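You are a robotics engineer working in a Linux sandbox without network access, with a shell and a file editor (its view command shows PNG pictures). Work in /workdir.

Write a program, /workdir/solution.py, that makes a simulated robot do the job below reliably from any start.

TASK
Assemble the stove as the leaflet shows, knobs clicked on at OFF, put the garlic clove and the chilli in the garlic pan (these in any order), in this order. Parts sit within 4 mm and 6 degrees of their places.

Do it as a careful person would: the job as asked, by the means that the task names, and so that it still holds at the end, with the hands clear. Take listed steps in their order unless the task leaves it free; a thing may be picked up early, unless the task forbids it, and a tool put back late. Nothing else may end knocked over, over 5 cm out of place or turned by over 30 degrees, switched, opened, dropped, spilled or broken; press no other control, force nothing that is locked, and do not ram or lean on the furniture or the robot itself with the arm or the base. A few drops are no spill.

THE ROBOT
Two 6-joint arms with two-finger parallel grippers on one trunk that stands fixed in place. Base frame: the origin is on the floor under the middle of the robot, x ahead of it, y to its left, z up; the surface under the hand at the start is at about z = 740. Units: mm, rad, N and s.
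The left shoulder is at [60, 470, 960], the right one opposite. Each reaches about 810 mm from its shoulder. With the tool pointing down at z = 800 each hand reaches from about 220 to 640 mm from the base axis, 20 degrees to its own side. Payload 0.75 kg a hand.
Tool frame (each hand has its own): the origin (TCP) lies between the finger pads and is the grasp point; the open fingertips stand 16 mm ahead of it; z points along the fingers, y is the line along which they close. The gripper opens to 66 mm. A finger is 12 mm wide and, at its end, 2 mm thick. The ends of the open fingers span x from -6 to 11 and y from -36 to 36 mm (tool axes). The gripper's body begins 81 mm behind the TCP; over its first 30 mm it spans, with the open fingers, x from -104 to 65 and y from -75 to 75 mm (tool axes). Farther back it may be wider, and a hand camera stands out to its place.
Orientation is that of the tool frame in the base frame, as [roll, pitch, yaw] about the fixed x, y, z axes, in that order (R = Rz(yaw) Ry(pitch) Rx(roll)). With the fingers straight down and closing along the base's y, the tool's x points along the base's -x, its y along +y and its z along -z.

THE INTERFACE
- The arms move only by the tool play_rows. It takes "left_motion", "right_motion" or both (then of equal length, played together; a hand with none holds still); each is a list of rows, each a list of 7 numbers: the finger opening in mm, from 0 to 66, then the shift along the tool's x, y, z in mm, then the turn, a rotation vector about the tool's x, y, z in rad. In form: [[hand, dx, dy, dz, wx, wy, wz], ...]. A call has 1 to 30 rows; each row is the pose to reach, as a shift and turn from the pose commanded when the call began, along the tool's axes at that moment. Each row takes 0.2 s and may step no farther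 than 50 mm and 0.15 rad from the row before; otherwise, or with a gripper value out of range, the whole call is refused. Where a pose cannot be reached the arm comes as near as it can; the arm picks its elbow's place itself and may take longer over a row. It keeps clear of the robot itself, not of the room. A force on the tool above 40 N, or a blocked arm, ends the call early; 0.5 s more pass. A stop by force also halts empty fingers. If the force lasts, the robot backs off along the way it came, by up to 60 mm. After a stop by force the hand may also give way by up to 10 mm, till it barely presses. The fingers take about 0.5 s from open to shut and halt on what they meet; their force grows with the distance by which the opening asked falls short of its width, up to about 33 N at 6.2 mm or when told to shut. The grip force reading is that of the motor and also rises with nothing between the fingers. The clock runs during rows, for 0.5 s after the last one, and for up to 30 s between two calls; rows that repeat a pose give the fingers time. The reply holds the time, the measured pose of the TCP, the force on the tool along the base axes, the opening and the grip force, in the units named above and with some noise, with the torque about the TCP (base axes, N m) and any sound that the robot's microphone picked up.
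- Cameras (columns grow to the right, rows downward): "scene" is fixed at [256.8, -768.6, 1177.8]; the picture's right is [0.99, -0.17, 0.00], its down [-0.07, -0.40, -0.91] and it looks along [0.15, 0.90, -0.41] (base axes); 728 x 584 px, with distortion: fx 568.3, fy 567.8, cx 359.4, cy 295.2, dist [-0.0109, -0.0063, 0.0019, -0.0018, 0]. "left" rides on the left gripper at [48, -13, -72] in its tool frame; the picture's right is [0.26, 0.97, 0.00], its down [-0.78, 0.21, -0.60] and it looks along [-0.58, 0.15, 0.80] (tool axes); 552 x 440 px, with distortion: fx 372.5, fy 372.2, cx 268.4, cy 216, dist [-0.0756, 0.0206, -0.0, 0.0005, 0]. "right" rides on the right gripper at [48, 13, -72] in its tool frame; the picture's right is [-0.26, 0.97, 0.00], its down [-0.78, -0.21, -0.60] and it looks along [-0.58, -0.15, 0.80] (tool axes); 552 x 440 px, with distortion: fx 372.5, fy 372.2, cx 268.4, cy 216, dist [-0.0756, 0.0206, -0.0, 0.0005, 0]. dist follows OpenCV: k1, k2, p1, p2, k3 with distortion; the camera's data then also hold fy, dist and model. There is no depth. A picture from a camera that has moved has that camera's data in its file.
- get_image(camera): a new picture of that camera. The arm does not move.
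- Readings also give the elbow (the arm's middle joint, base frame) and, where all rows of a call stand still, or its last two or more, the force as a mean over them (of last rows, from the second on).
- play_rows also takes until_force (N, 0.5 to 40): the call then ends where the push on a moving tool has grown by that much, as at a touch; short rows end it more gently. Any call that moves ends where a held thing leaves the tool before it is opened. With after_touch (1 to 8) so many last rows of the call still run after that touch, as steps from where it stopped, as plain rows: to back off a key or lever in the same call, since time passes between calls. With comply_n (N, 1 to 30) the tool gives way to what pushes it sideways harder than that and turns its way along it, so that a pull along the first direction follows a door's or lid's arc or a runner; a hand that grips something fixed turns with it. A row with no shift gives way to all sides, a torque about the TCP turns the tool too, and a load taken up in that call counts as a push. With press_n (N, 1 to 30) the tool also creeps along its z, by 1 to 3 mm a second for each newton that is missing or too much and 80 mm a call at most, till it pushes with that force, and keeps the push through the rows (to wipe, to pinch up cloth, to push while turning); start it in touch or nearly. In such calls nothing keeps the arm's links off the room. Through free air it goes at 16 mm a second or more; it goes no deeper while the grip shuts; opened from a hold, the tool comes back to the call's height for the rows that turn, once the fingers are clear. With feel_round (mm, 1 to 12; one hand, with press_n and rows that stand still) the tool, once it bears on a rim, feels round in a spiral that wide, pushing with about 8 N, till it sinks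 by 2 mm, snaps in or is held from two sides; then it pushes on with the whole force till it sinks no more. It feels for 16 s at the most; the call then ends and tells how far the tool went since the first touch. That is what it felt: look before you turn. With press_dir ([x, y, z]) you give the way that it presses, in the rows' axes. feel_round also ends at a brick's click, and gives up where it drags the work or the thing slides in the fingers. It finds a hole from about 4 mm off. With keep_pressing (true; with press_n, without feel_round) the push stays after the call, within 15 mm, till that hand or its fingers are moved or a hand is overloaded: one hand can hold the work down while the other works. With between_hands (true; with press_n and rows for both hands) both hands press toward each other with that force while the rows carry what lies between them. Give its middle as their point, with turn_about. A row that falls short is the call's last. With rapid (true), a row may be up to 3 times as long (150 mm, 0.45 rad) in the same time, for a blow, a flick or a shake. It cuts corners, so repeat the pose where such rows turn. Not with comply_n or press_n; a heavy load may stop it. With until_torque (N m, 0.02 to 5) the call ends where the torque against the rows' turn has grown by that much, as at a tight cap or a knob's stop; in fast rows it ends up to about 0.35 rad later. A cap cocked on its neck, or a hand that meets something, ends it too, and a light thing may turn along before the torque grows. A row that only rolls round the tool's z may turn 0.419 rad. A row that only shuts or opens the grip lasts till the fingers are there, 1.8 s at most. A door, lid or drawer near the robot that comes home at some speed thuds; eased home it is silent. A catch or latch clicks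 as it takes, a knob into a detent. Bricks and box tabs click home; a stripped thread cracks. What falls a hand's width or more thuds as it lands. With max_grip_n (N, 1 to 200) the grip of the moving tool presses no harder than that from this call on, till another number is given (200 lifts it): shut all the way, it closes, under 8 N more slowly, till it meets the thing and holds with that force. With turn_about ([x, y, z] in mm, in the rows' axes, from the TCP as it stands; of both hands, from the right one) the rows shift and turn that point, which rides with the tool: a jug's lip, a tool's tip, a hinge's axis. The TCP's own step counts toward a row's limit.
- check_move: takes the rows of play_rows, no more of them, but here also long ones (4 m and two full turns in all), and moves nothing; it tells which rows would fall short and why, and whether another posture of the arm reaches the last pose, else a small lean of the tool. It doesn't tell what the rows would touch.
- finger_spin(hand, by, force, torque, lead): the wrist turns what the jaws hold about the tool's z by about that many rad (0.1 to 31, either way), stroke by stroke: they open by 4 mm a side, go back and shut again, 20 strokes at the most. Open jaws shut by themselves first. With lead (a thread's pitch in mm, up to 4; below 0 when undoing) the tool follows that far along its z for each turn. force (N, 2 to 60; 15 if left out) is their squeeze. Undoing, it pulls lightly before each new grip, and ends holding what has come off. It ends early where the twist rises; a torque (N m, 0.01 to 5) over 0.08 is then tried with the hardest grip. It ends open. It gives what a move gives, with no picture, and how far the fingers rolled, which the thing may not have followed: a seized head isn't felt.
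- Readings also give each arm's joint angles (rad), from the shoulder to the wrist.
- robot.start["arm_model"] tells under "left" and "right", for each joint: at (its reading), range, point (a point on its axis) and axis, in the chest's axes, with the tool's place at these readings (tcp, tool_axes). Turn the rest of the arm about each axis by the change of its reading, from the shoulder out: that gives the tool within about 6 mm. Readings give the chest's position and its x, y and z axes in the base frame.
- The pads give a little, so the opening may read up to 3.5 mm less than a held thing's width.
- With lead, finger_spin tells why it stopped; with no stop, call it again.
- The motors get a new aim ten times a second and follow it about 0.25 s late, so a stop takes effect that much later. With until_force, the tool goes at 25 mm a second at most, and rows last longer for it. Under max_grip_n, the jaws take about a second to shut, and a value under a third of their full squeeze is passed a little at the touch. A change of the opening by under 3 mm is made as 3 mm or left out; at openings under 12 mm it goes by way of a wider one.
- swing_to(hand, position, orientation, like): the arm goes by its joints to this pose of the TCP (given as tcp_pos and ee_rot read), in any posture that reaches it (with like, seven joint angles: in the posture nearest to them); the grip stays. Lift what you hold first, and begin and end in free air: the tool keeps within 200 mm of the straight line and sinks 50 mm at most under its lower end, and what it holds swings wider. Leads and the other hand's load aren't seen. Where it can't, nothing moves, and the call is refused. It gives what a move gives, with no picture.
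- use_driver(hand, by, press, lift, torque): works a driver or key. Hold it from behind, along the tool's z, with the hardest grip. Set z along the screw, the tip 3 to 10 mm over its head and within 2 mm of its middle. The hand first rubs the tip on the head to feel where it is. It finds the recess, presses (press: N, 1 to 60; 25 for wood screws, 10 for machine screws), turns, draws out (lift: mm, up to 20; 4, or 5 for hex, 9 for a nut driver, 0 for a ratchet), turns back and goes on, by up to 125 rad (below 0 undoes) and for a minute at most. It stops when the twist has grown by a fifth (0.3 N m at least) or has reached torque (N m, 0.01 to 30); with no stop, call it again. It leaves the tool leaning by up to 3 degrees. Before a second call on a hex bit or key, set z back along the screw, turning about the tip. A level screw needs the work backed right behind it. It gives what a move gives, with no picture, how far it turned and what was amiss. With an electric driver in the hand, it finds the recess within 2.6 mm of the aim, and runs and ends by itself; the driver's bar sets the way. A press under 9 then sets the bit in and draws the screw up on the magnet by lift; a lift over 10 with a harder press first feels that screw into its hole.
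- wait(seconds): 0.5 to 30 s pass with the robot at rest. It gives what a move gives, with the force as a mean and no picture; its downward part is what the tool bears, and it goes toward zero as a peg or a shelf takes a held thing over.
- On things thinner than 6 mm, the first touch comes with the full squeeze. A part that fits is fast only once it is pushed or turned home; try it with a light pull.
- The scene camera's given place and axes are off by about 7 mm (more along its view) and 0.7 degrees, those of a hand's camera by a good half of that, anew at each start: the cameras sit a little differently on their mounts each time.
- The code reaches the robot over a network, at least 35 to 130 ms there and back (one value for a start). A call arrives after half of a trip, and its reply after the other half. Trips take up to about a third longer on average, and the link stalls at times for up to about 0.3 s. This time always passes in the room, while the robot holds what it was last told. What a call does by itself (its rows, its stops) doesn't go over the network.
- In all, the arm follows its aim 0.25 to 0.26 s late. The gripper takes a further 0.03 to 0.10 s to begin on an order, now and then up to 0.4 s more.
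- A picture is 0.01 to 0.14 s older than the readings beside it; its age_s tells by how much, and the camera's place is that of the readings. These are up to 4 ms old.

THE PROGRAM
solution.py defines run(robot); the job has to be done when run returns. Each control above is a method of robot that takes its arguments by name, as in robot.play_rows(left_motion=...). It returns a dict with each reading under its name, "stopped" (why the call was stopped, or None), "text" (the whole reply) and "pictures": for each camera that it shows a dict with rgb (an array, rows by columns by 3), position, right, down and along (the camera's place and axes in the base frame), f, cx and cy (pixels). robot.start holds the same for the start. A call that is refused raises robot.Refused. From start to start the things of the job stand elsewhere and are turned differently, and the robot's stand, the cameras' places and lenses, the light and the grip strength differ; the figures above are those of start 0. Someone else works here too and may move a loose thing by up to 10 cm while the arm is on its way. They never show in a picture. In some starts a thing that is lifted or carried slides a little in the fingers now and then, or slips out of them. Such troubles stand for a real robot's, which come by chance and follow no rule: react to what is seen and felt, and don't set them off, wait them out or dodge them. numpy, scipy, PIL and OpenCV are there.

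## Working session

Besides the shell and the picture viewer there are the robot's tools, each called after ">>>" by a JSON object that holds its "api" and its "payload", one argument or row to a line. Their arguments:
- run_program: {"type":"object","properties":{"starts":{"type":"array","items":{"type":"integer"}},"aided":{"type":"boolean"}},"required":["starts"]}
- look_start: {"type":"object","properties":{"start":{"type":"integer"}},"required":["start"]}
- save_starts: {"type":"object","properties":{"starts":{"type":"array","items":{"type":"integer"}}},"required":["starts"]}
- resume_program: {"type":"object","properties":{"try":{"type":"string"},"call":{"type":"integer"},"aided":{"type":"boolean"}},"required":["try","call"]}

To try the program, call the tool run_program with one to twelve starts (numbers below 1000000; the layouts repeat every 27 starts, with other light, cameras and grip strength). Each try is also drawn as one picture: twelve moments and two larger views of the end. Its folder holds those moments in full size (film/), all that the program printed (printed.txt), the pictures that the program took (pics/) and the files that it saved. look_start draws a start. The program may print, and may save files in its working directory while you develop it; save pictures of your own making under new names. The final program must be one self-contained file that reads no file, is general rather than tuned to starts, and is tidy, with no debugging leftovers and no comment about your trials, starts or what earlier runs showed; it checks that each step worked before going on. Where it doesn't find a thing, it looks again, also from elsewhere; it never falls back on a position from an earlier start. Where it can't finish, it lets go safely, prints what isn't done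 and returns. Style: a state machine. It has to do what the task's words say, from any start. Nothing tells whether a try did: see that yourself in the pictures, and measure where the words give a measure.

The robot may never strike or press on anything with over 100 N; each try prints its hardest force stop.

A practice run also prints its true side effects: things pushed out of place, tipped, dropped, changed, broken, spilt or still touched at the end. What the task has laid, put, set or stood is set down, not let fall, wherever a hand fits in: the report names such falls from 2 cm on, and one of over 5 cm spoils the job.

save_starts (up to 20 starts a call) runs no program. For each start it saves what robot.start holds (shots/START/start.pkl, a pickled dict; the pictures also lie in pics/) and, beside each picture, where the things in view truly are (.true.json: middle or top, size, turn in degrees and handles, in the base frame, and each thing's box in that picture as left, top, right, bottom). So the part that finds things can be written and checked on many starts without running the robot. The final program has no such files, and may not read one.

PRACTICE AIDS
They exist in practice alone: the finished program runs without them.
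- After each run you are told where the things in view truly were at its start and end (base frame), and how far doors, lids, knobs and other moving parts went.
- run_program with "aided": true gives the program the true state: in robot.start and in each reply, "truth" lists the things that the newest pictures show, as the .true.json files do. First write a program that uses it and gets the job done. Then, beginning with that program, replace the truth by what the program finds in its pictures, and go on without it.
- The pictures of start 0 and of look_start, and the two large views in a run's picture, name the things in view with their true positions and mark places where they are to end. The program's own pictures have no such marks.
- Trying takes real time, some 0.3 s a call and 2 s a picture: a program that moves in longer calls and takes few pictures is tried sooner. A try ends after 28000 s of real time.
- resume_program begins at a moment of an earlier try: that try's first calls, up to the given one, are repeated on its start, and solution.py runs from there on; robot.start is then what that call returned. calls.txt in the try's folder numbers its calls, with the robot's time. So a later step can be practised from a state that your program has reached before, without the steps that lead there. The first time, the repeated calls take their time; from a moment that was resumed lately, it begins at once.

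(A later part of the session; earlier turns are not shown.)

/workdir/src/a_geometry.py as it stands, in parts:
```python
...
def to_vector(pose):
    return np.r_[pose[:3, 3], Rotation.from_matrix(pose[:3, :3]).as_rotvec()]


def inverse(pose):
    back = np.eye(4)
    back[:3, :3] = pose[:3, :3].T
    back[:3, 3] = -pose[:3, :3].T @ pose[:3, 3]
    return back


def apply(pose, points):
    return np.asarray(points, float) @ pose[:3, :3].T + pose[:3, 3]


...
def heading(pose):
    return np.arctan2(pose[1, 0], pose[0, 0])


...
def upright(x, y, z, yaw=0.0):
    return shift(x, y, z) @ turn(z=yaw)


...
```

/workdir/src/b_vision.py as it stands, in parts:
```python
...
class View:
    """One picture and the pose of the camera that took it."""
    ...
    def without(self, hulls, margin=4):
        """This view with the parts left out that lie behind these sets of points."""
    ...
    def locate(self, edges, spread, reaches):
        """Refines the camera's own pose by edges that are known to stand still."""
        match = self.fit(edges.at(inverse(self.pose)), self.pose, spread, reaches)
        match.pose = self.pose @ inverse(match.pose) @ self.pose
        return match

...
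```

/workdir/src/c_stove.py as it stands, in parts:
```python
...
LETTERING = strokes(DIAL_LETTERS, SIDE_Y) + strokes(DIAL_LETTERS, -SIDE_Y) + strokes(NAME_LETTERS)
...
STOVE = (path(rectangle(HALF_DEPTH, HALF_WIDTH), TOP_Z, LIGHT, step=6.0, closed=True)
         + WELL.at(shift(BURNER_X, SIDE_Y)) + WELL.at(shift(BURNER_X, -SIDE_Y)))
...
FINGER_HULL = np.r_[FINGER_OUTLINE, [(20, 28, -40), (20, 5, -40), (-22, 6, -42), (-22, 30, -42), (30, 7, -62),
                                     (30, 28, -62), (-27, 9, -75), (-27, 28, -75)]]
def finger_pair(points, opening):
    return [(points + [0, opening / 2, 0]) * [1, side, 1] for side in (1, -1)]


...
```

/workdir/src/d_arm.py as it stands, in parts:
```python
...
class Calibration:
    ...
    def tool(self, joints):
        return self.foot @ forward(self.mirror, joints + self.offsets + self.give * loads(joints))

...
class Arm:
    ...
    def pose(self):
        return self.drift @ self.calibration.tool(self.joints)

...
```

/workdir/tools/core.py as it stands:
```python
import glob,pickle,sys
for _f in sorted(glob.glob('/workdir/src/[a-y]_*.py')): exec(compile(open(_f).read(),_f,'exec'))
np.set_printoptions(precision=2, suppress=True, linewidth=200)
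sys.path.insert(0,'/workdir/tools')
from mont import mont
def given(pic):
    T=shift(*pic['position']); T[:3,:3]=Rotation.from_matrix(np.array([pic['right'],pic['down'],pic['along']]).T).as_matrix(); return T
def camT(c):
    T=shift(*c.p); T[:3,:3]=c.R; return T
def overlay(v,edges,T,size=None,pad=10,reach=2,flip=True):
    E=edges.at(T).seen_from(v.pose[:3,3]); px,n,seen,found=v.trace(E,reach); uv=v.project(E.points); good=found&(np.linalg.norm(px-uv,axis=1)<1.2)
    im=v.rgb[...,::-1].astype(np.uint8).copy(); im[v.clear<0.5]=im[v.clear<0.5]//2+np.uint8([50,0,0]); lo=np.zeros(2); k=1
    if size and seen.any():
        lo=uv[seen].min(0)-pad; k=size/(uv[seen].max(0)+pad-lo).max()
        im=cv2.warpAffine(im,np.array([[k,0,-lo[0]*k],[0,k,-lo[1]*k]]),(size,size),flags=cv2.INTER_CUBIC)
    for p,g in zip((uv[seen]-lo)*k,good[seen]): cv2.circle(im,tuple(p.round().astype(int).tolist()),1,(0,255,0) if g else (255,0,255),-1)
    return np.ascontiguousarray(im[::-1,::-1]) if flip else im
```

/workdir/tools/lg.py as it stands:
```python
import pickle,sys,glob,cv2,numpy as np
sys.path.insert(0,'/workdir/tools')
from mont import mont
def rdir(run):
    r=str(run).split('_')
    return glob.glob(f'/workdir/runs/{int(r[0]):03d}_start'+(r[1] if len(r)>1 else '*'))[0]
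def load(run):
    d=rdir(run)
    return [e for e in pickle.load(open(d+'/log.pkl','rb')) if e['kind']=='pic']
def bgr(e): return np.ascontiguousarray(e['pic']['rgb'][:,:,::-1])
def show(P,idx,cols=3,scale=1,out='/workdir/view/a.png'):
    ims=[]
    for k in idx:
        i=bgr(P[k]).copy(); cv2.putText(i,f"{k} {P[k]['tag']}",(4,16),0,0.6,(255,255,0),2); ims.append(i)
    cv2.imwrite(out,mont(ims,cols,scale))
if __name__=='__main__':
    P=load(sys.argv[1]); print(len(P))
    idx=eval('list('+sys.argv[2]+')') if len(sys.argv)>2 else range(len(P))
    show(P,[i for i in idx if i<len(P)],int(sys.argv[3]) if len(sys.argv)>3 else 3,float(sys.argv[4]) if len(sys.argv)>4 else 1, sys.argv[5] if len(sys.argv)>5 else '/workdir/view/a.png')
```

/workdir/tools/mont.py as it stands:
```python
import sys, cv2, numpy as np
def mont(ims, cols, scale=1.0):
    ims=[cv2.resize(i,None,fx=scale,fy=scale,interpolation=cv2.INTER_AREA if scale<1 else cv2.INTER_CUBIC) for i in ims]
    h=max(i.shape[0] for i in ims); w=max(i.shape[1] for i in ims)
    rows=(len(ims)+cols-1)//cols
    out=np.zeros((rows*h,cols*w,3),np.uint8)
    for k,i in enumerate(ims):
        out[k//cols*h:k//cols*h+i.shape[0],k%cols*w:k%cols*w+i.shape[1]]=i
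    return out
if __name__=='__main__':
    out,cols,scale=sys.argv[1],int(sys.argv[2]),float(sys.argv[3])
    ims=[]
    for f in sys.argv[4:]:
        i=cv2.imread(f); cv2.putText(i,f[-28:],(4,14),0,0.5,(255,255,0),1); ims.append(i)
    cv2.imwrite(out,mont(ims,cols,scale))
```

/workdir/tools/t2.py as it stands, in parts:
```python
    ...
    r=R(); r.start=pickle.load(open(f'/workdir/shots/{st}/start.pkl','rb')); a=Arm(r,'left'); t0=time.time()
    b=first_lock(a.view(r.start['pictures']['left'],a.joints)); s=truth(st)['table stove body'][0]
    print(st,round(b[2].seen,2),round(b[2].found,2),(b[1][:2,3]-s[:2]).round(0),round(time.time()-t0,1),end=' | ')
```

```bash
cd /workdir/tools && cat > rl.py <<'E'
from core import *
import json
from lg import rdir
class Run:
    def __init__(s,name):
        s.dir=rdir(name); s.log=pickle.load(open(s.dir+'/log.pkl','rb')); s.start=int(s.dir.split('start')[1])
        s.calls={e['n']:e for e in s.log if e['t']=='call'}
        s.views={}
        for e in s.log:
            if e['t']=='view': s.views[(e['n'],e['side'])]=e
        from lay import truth
        s.t0=truth(s.start%27); b=s.t0['table stove body'][0]; s.S=upright(b[0],b[1],0,np.radians(b[3]+90))
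    def pic(s,n,side):
        f=f'{s.dir}/pics/{n:03d}_{side}'; p=json.load(open(f+'.json')); p['rgb']=cv2.imread(f+'.png')[...,::-1].copy(); return p
    def view(s,n,side=None):
        side=side or s.calls[n]['kw']['camera']; e=s.views[(n,side)]; tool=e['pose']@inverse(e['mount'])
        v=View(s.pic(n,side),e['pose']).without(apply(tool,h) for h in finger_pair(FINGER_HULL,e['width'])); v.tool=tool; v.e=e; v.n=n; return v
    def truth(s,n=None):
        out=[]
        for t in s.calls[n]['o'].get('truth',[]):
            if 'centre' in t: out.append((t['name'],apply(inverse(s.S),t['centre']),np.radians(t['yaw'])-heading(s.S),t))
        return out
def label(im,t):
    im=np.ascontiguousarray(im); cv2.putText(im,str(t),(4,14),0,0.5,(0,0,0),3); cv2.putText(im,str(t),(4,14),0,0.5,(255,255,0),1); return im
E
cat > t4.py <<'E'
from rl import *
ims=[]
for name in ('8_0','8_23'):
    r=Run(name); ks=sorted(r.views)
    for n,side in ks[-2:]:
        v=r.view(n,side); m=v.locate(STOVE+LETTERING,(1.5,1.5,1.5,.01,.01,.01),(6,3,2)); v.pose=m.pose; ims.append(label(overlay(v,STOVE+LETTERING,np.eye(4)),n))
    for n,side in ks:
        if n==0 or r.views[(n,side)].get('tag'): continue
        v=r.view(n,side); m=v.locate(STOVE,(5,5,5,.02,.02,.02),(12,6,3,2)); tool=m.pose@inverse(v.e['mount']); d=to_vector(inverse(v.tool)@tool)
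        print(n,side,'%.2f %.2f'%(m.seen,m.found),(tool[:3,3]-v.tool[:3,3]).round(1),(d[3:]*1e3).round(0),np.sqrt(np.diag(np.linalg.inv(m.information+1e-6*np.eye(6))))[:3].round(2))
cv2.imwrite('/workdir/view/a.png',mont(ims,2,1.4))
E
python3 t4.py
```

```text
Traceback (most recent call last):
  File "/workdir/tools/t4.py", line 6, in <module>
    v=r.view(n,side); m=v.locate(STOVE+LETTERING,(1.5,1.5,1.5,.01,.01,.01),(6,3,2)); v.pose=m.pose; ims.append(label(overlay(v,STOVE+LETTERING,np.eye(4)),n))
  File "/workdir/tools/rl.py", line 17, in view
    v=View(s.pic(n,side),e['pose']).without(apply(tool,h) for h in finger_pair(FINGER_HULL,e['width'])); v.tool=tool; v.e=e; v.n=n; return v
           ~~~~~^^^^^^^^
  File "/workdir/tools/rl.py", line 14, in pic
    f=f'{s.dir}/pics/{n:03d}_{side}'; p=json.load(open(f+'.json')); p['rgb']=cv2.imread(f+'.png')[...,::-1].copy(); return p
                                                  ~~~~^^^^^^^^^^^
FileNotFoundError: [Errno 2] No such file or directory: '/workdir/runs/008_start0/pics/065_left.json'
```

View /workdir/view/a.png

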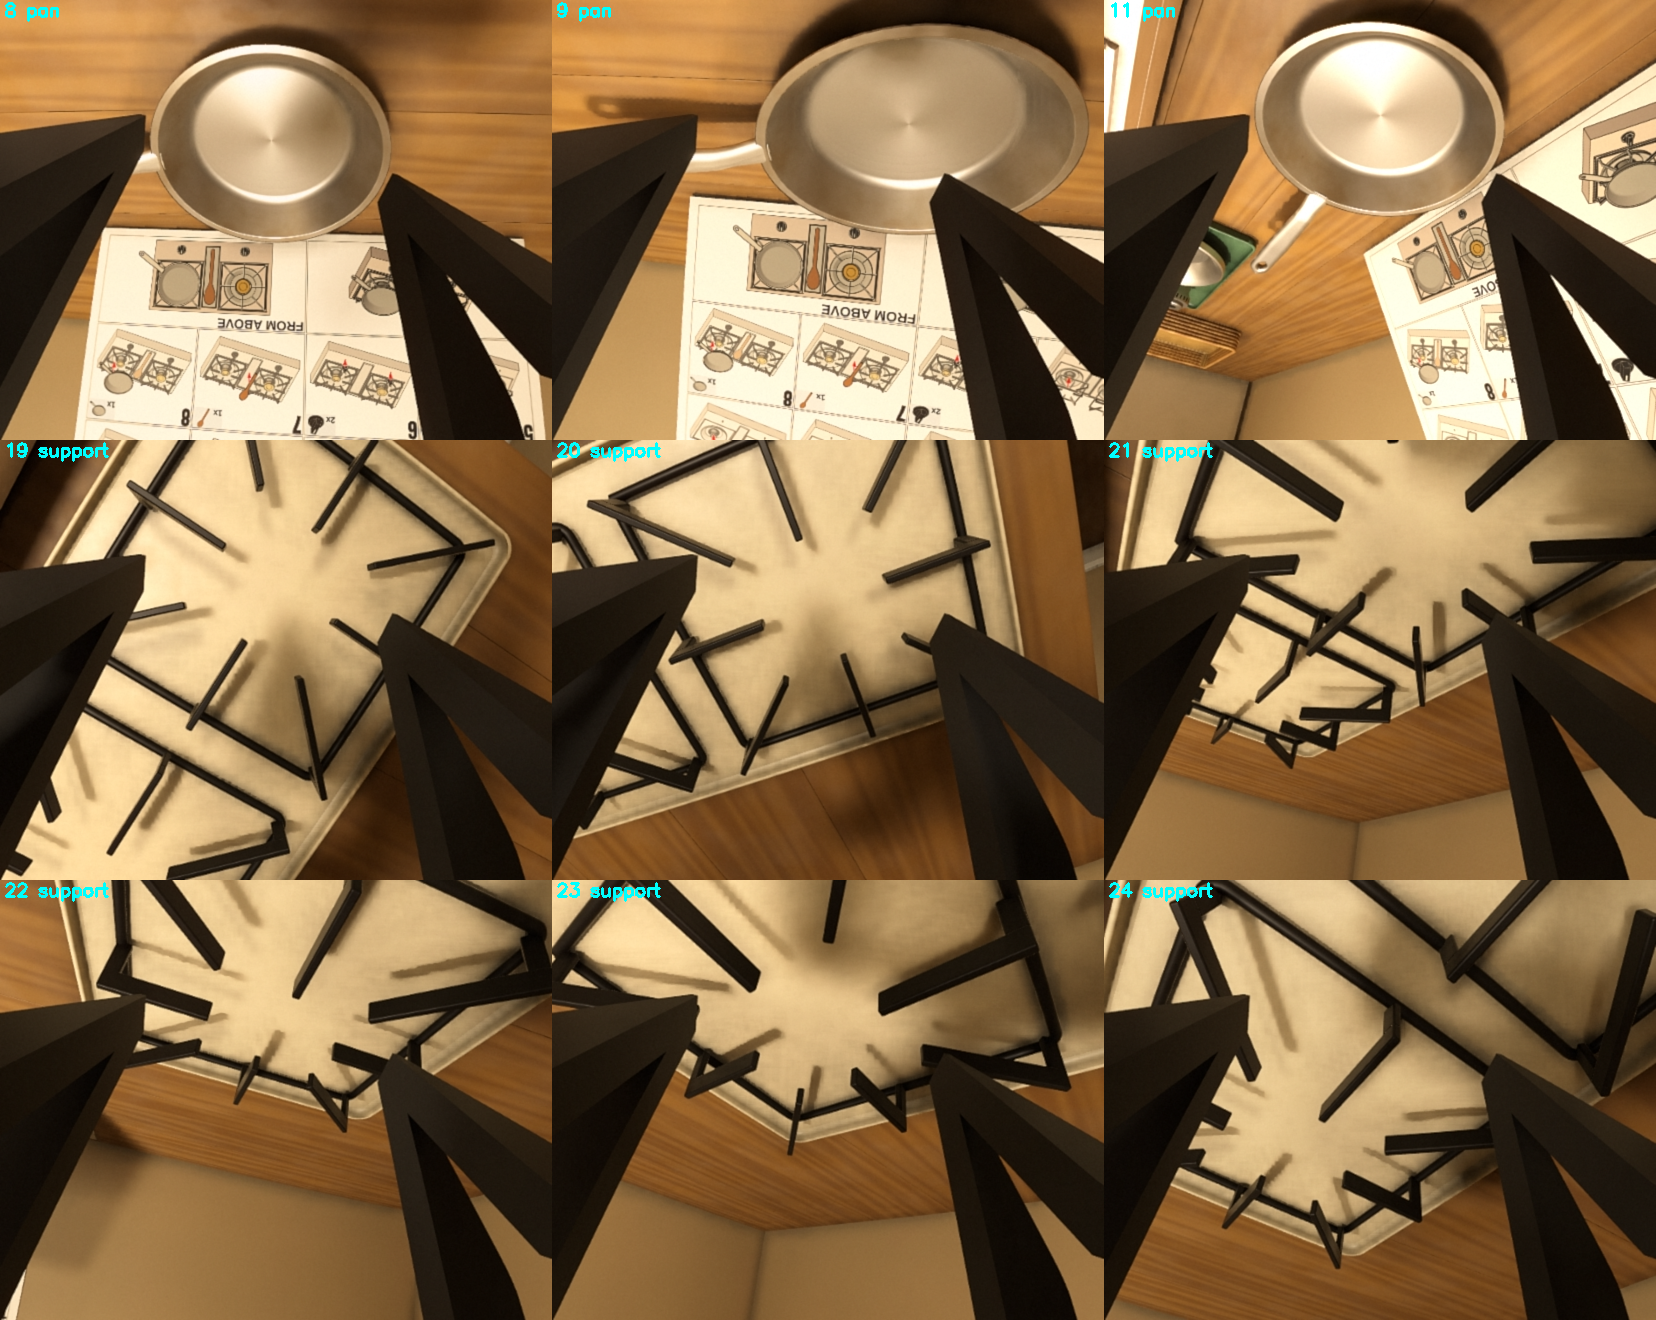

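```bash
cd /workdir; rm view/a.png; ls runs/008_start0/pics | grep png | tr '\n' ' '; grep -n get_image runs/008_start0/calls.txt | tr '\n' ' '; head -3 runs/008_start0/calls.txt; python3 - <<'E'
import pickle
L=pickle.load(open('/workdir/runs/008_start0/log.pkl','rb')); print([e['n'] for e in L if e.get('name')=='get_image'])
E
```

```text
000_left.png 000_right.png 000_scene.png 006_left.png 008_left.png 011_left.png 013_left.png 016_left.png 019_left.png 023_left.png 026_left.png 028_left.png 032_right.png 035_right.png 037_right.png 040_right.png 042_right.png 045_right.png 047_right.png 050_right.png 052_right.png 055_right.png 057_right.png 059_right.png 062_right.png 066_left.png 069_left.png 071_left.png 073_left.png 081_left.png 096_left.png 5:5 5.9 s get_image 7:7 8.1 s get_image 9:9 14.2 s get_image 11:11 19.2 s get_image 13:13 23.2 s get_image 15:15 26.8 s get_image 18:18 36.0 s get_image 20:20 40.2 s get_image 22:22 43.8 s get_image 25:25 55.1 s get_image 27:27 58.1 s get_image 29:29 62.0 s get_image 31:31 65.4 s get_image 33:33 70.2 s get_image 35:35 73.6 s get_image 37:37 78.3 s get_image 39:39 85.8 s get_image 41:41 88.8 s get_image 43:43 91.6 s get_image 45:45 94.6 s get_image 47:47 96.6 s get_image 49:49 98.8 s get_image 52:52 105.8 s get_image 54:54 109.2 s get_image 56:56 111.8 s get_image 58:58 114.0 s get_image 65:65 123.7 s get_image 78:78 139.0 s get_image 1 1.3 s swing_to
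2 2.1 s swing_to
3 4.2 s play_rows
[5, 7, 9, 11, 13, 15, 18, 20, 22, 25, 27, 29, 31, 33, 35, 37, 39, 41, 43, 45, 47, 49, 52, 54, 56, 58, 65, 78]
```

```bash
cd /workdir && ls && wc -l src/*.py dev/*.py tools/*.py && cat build.sh
```

```text
body.py
body1.py
body2.py
build.sh
dev
pics
runs
shots
solution.py
src
start0
tools
view
  131 src/a_geometry.py
  225 src/b_vision.py
   62 src/c_stove.py
  186 src/d_arm.py
  121 src/e_parts.py
   83 src/f_scene.py
   61 src/g_setup.py
   31 dev/log.py
   36 dev/survey.py
   16 tools/ba.py
   73 tools/base.py
    8 tools/c2.py
   32 tools/cam.py
   44 tools/circ.py
   17 tools/core.py
   37 tools/fingers.py
   36 tools/fit.py
   34 tools/idn.py
   66 tools/jm.py
   28 tools/kin.py
   20 tools/lagfit.py
   15 tools/lay.py
   18 tools/leaf.py
   37 tools/leaf2.py
   19 tools/lg.py
   16 tools/mnt.py
   15 tools/mont.py
   10 tools/parts.py
   29 tools/plan1.py
   24 tools/rl.py
   37 tools/stove_ba.py
    9 tools/t1.py
   18 tools/t2.py
   28 tools/t3.py
   11 tools/t4.py
 1633 total
#!/bin/bash
cd /workdir; cat src/*.py > solution.py
if [ -n "$1" ]; then cat dev/log.py >> solution.py; for f in "$@"; do cat dev/$f.py >> solution.py; done; fi
python3 -c "
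import os,tempfile; src=open('solution.py').read(); os.chdir(tempfile.mkdtemp()); exec(compile(src,'solution.py','exec'))" && wc -l solution.py
```

```bash
cd /workdir && cat src/a_geometry.py src/b_vision.py
```

```text
"""Assembles the two-burner table stove as its leaflet shows and puts garlic and chilli in the pan.

Units are mm and rad; poses are 4 x 4 matrices in the base frame unless named otherwise.
"""
import copy
import itertools

import cv2
import numpy as np
from scipy.optimize import least_squares
from scipy.spatial.transform import Rotation


# ---------------------------------------------------------------- geometry

def shift(x=0.0, y=0.0, z=0.0):
    pose = np.eye(4)
    pose[:3, 3] = x, y, z
    return pose


def turn(x=0.0, y=0.0, z=0.0):
    pose = np.eye(4)
    pose[:3, :3] = cv2.Rodrigues(np.array([x, y, z], float))[0]
    return pose


def from_vector(vector):
    """Pose from three shifts and a rotation vector."""
    pose = turn(*vector[3:])
    pose[:3, 3] = vector[:3]
    return pose


def to_vector(pose):
    return np.r_[pose[:3, 3], Rotation.from_matrix(pose[:3, :3]).as_rotvec()]


def inverse(pose):
    back = np.eye(4)
    back[:3, :3] = pose[:3, :3].T
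    back[:3, 3] = -pose[:3, :3].T @ pose[:3, 3]
    return back


def apply(pose, points):
    return np.asarray(points, float) @ pose[:3, :3].T + pose[:3, 3]


def moved(pose, offset):
    """The pose shifted along the base axes."""
    return shift(*offset) @ pose


def blend(start, end, part):
    step = to_vector(inverse(start) @ end)
    return start @ from_vector(step * part)


def heading(pose):
    return np.arctan2(pose[1, 0], pose[0, 0])


def lean(pose):
    """Angle between a thing's own z axis and the vertical."""
    return np.arccos(np.clip(pose[2, 2], -1, 1))


def upright(x, y, z, yaw=0.0):
    return shift(x, y, z) @ turn(z=yaw)


def wrap(angle, period=2 * np.pi):
    return (angle + period / 2) % period - period / 2


def unit(vectors):
    return vectors / (np.linalg.norm(vectors, axis=-1, keepdims=True) + 1e-9)


DOWN = np.diag([-1.0, 1.0, -1.0, 1.0])


# ---------------------------------------------------------------- arm kinematics

UPPER_ARM = np.array([60.0, 0.0, 300.0])
FOREARM = 300.0
HAND = 199.8
FLANGE = turn(y=np.pi / 2)
JOINT_LOW = np.array([-2.9, -1.7, 0.40, -2.9, -1.7, -2.95])
JOINT_HIGH = np.array([2.9, 1.15, 2.95, 2.9, 2.08, 2.95])


def shoulder(mirror):
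    return np.array([60.0, -470.0 * mirror, 960.0])


def forward(mirror, joints):
    """Tool pose at these joint angles; mirror is 1 for the right arm and -1 for the left."""
    return (shift(*shoulder(mirror)) @ turn(z=mirror * joints[0]) @ turn(y=joints[1]) @ shift(*UPPER_ARM)
            @ turn(y=joints[2] - np.pi / 2) @ shift(FOREARM) @ turn(x=mirror * joints[3])
            @ turn(y=joints[4]) @ turn(x=mirror * joints[5]) @ shift(HAND) @ FLANGE)


def backward(mirror, pose):
    """Joint angles for a tool pose with the elbow up; the arm is stretched if the pose is too far."""
    wrist = pose[:3, 3] - HAND * pose[:3, 2] - shoulder(mirror)
    bearing = np.arctan2(wrist[1], wrist[0])
    upper = np.linalg.norm(UPPER_ARM)
    crank = np.arctan2(UPPER_ARM[0], UPPER_ARM[2])
    bend = np.arccos(np.clip((wrist @ wrist - upper ** 2 - FOREARM ** 2) / (2 * upper * FOREARM), -1, 1))
    rise = (np.arctan2(wrist[2], np.hypot(wrist[0], wrist[1]))
            + np.arctan2(FOREARM * np.sin(bend), upper + FOREARM * np.cos(bend)))
    rest = (turn(z=bearing) @ turn(y=bend - rise)).T[:3, :3] @ pose[:3, :3] @ FLANGE[:3, :3].T
    return np.array([mirror * bearing, np.pi / 2 - rise - crank, bend + crank,
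                     mirror * np.arctan2(rest[1, 0], -rest[2, 0]), np.arccos(np.clip(rest[0, 0], -1, 1)),
                     mirror * np.arctan2(rest[0, 1], rest[0, 2])])


def loads(joints):
    """Roughly the torque in N m that the arm's own weight puts on each joint."""
    _, lift, bend, roll, nod, _ = joints
    slope = lift + bend - np.pi / 2
    elbow = 3.75 * np.cos(slope) + 0.7 * (np.cos(slope) * np.cos(nod) - np.sin(slope) * np.cos(roll) * np.sin(nod))
    return np.array([0, elbow + 1.3 * np.cos(lift) + 6.5 * np.sin(lift), elbow,
                     -0.7 * np.cos(slope) * np.sin(roll) * np.sin(nod),
                     0.7 * (np.cos(slope) * np.cos(roll) * np.cos(nod) - np.sin(slope) * np.sin(nod)), 0])


def within_limits(joints):
    return bool(np.all(joints > JOINT_LOW) and np.all(joints < JOINT_HIGH) and joints[4] > 0.2)


# ---------------------------------------------------------------- edge models and their fit to pictures

ANY, LIGHT, DARK = 0, 1, -1


class Edges:
    """Points on a thing's edges, in its own frame.

    Each has a direction, a kind (the side to its left as seen from above is LIGHT, DARK or ANY) and the
    normal of a face that has to be turned to the camera for it to show. A point with a girth lies on the
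    axis of a round rod and shows that far to its left.
    """

    def __init__(self, points, directions, kinds, faces=(0, 0, 1), girths=0.0):
        self.points = np.asarray(points, float)
        self.directions, self.faces = (np.broadcast_to(np.asarray(each, float), self.points.shape)
                                       for each in (directions, faces))
        self.kinds, self.girths = (np.broadcast_to(each, len(self.points)) for each in (kinds, girths))

    def __add__(self, other):
        return Edges(*(np.concatenate([mine, theirs]) for mine, theirs in zip(self.arrays(), other.arrays())))

    def __getitem__(self, chosen):
        return Edges(*(array[chosen] for array in self.arrays()))

    def arrays(self):
        return self.points, self.directions, self.kinds, self.faces, self.girths

    def at(self, pose):
        axes = pose[:3, :3].T
        return Edges(apply(pose, self.points), self.directions @ axes, self.kinds, self.faces @ axes, self.girths)

    def seen_from(self, eye):
        left = unit(np.cross(self.directions, self.points - eye))
        return Edges(self.points + self.girths[:, None] * left, self.directions, self.kinds, self.faces)


def joined(pieces):
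    pieces = list(pieces)
    return sum(pieces[1:], pieces[0])


def path(corners, z=None, kind=ANY, step=4.0, face=(0, 0, 1), closed=False):
    corners = np.array(corners, float)
    if z is not None:
        corners = np.c_[corners, np.full(len(corners), z)]
    if closed:
        corners = np.r_[corners, corners[:1]]
    pieces = []
    for start, end in zip(corners, corners[1:]):
        count = max(1, round(np.linalg.norm(end - start) / step))
        parts = (np.arange(count)[:, None] + 0.5) / count
        pieces.append(Edges(start + (end - start) * parts, unit(end - start), kind, face))
    return joined(pieces)


def rod(start, end, radius, kind=ANY, step=4.0):
    """Both outlines of a round rod that is of this kind."""
    axis = path([start, end], step=step)
    return joined(Edges(axis.points, axis.directions, -side * kind, girths=side * radius) for side in (1, -1))


def ring(radius, z, kind=ANY, outward=0.0, up=1.0, count=48):
    """A level circle, inside to the left; outward and up give the face that it belongs to."""
    angles = np.arange(count) * 2 * np.pi / count
    radial = np.c_[np.cos(angles), np.sin(angles), np.zeros(count)]
    return Edges(radial * radius + [0, 0, z], np.cross([0, 0, 1], radial), kind, radial * outward + [0, 0, up])


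class Match:
    """A fitted pose with its information matrix, the share of the model in view and the share of that found."""

    def __init__(self, pose, information, seen, found):
        self.pose, self.information, self.seen, self.found = pose, information, seen, found


class View:
    """One picture and the pose of the camera that took it."""

    def __init__(self, picture, pose):
        self.pose = pose
        self.rgb = cv2.GaussianBlur(picture["rgb"].astype(np.float32), (0, 0), 0.8)
        self.tones = np.log(self.rgb + 25)
        self.lens = np.array([[picture["f"], 0, picture["cx"]], [0, picture["fy"], picture["cy"]], [0, 0, 1]])
        self.distortion = np.array(picture["dist"], float)
        self.clear = np.zeros(self.rgb.shape[:2], np.float32)
        self.clear[2:-2, 2:-2] = 1

    def project(self, points):
        local = apply(inverse(self.pose), points)
        depth = np.maximum(local[..., 2], 1.0)
        x, y = local[..., 0] / depth, local[..., 1] / depth
        k1, k2, p1, p2 = self.distortion[:4]
        square = np.minimum(x * x + y * y, 1.6)
        gain = 1 + k1 * square + k2 * square * square
        bent = np.stack([x * gain + 2 * p1 * x * y + p2 * (square + 2 * x * x),
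                         y * gain + p1 * (square + 2 * y * y) + 2 * p2 * x * y], -1)
        pixels = np.clip(bent * np.diag(self.lens)[:2] + self.lens[:2, 2], -9999, 9999)
        return np.where(local[..., 2:] > 1, pixels, -9999)

    @staticmethod
    def sample(image, pixels):
        grid = pixels.astype(np.float32).reshape(len(pixels), -1, 2)
        values = cv2.remap(image, grid, None, cv2.INTER_LINEAR, borderMode=cv2.BORDER_REPLICATE)
        return values.reshape(pixels.shape[:-1] + image.shape[2:])

    def shows(self, points):
        return self.sample(self.clear, self.project(points)) > 0.99

    def colours(self, points):
        """Colours at those of the points that are in view."""
        return self.sample(self.rgb, self.project(points))[self.shows(points)]

    def without(self, hulls, margin=4):
        """This view with the parts left out that lie behind these sets of points."""
        view = copy.copy(self)
        view.clear = self.clear.copy()
        for points in hulls:
            points = points[apply(inverse(self.pose), points)[:, 2] > 5]
            if len(points) >= 3:
                outline = cv2.convexHull(self.project(points).round().astype(np.int32))
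                cv2.fillConvexPoly(view.clear, outline, 0)
                cv2.polylines(view.clear, [outline], True, 0, 2 * margin)
        return view

    def trace(self, edges, reach):
        """Seeks each edge point across its direction: pixels, normals, which are in view, which are found."""
        pixels = self.project(edges.points)
        along = unit(self.project(edges.points + 0.5 * edges.directions) - pixels)
        normals = np.c_[along[:, 1], -along[:, 0]]
        steps = np.arange(-reach - 1, reach + 1.1, 0.5)
        line = pixels[:, None] + normals[:, None] * steps[:, None]
        profile = sum(self.sample(self.tones, line + aside * along[:, None]) for aside in (-1.2, 0, 1.2)) / 3
        slope = profile[:, 2:] - profile[:, :-2]
        kinds = edges.kinds[:, None]
        strength = np.where(kinds == ANY, np.sqrt((slope ** 2).mean(2)), slope.mean(2) * kinds)
        steps, clear = steps[1:-1], self.sample(self.clear, line[:, 1:-1]) > 0.99
        peaks = np.zeros(strength.shape, bool)
        peaks[:, 1:-1] = (strength[:, 1:-1] >= strength[:, 2:]) & (strength[:, 1:-1] > strength[:, :-2])
        merit = np.where(peaks & clear & (strength > 0.025),
                         np.sqrt(np.abs(strength)) * np.exp(-0.5 * (steps / reach) ** 2), 0)
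        rows, best = np.arange(len(pixels)), np.clip(merit.argmax(1), 1, len(steps) - 2)
        before, top, after = (strength[rows, best + k] for k in (-1, 0, 1))
        offsets = steps[best] + np.clip(0.25 * (before - after) / np.minimum(before - 2 * top + after, -1e-9), -0.5, 0.5)
        facing = (unit(self.pose[:3, 3] - edges.points) * unit(edges.faces)).sum(1) > 0.1
        seen = facing & clear[:, len(steps) // 2]
        return pixels + normals * offsets[:, None], normals, seen, seen & (merit[rows, best] > 0)

    def fit(self, edges, pose, spread, reaches=(8, 5, 3, 2)):
        """Refines a thing's pose; spread is how far it may be off, as three shifts and three turns of its own."""
        prior = np.diag(1 / np.square(spread, dtype=float))
        change = np.zeros(6)
        for reach in reaches:
            shown = edges.seen_from(apply(inverse(pose @ from_vector(change)), self.pose[:3, 3]))
            pixels, normals, seen, found = self.trace(shown.at(pose @ from_vector(change)), reach)

            def misses(vector):
                return ((self.project(apply(pose @ from_vector(vector), shown.points)) - pixels) * normals).sum(1)

            for scale in (reach, reach / 2, reach / 3, reach / 3):
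                miss = misses(change)
                slopes = np.stack([(misses(change + 1e-4 * axis) - miss) / 1e-4 for axis in np.eye(6)], 1)
                weights = found / (1 + (miss / scale) ** 2) ** 2 / (0.4 + reach / 4) ** 2
                information = slopes.T @ (slopes * weights[:, None])
                change = change - np.linalg.solve(information + prior, slopes.T @ (weights * miss) + prior @ change)
        close = found & (np.abs(misses(change)) < 1.2)
        return Match(pose @ from_vector(change), information, seen.mean(), close.sum() / max(seen.sum(), 1))

    def locate(self, edges, spread, reaches):
        """Refines the camera's own pose by edges that are known to stand still."""
        match = self.fit(edges.at(inverse(self.pose)), self.pose, spread, reaches)
        match.pose = self.pose @ inverse(match.pose) @ self.pose
        return match

    def plan(self, centre, z, radius, cell):
        """Pixels of a level square as seen from above; rows run along x and columns along y."""
        steps = np.arange(-round(radius / cell), round(radius / cell) + 1) * cell
        return self.project(np.stack(np.broadcast_arrays(centre[0] + steps[:, None], centre[1] + steps, z), -1))

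    def edge_fields(self, centre, z, radius, cell):
        """For such a square: where it is in view, its edges by doubled angle, and its light-to-dark steps."""
        pixels = self.plan(centre, z, radius, cell)
        clear = cv2.erode((self.sample(self.clear, pixels) > 0.99).astype(np.float32), np.ones((3, 3)))
        tones = cv2.GaussianBlur(self.sample(self.tones, pixels), (0, 0), 0.7)
        dx, dy = np.gradient(tones, axis=(0, 1))
        gain = clear / ((dx * dx + dy * dy).mean(2) + 0.03 ** 2)
        fields = [(dx * dx - dy * dy).mean(2) * gain, (2 * dx * dy).mean(2) * gain]
        fields += [slope.mean(2) * np.sqrt(gain) for slope in (dx, dy)]
        return [clear] + [cv2.GaussianBlur(field, (0, 0), 0.7) for field in fields]

    def search(self, edges, centre, radius, yaws, cell, count=6, share=0.7):
        """The likeliest upright poses, within radius of centre, of a thing standing at the height of centre."""
        edges = edges[(unit(edges.faces)[:, 2] > 0.99) & (np.abs(edges.directions[:, 2]) < 0.7)].seen_from((0, 0, 1e5))
        border = int(np.linalg.norm(edges.points[:, :2], axis=1).max() / cell) + 2
        half = max(1, round(radius / cell))
        size = 2 * half + 1
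        levels = np.round(edges.points[:, 2] / 2) * 2
        fields = {level: self.edge_fields(centre, centre[2] + level, (half + border) * cell, cell)
                  for level in set(levels)}
        scores = np.zeros((len(yaws), size, size), np.float32)
        for score, yaw in zip(scores, yaws):
            turned = edges.at(turn(z=yaw))
            seen = np.zeros_like(score)
            corners = np.round(turned.points[:, :2] / cell).astype(int) + border
            for (row, column), (ny, nx, _), kind, level in zip(corners, (turned.directions * [1, -1, 0]).tolist(),
                                                                edges.kinds.tolist(), levels):
                clear, cosine, sine, dx, dy = (field[row:row + size, column:column + size] for field in fields[level])
                if kind == ANY:
                    score += (nx * nx - ny * ny) * cosine + 2 * nx * ny * sine
                else:
                    score += kind * nx * dx + kind * ny * dy
                seen += clear
            score /= np.maximum(seen, share * len(corners))
        poses = []
        apart = max(2, border // 4)
        for _ in range(count):
            k, row, column = np.unravel_index(scores.argmax(), scores.shape)
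            if scores[k, row, column] < 0.15:
                break
            poses.append(upright(centre[0] + (row - half) * cell, centre[1] + (column - half) * cell, centre[2], yaws[k]))
            alike = np.abs(wrap(np.array(yaws) - yaws[k])) < 0.5
            scores[alike, max(0, row - apart):row + apart + 1, max(0, column - apart):column + apart + 1] = 0
        return poses
```

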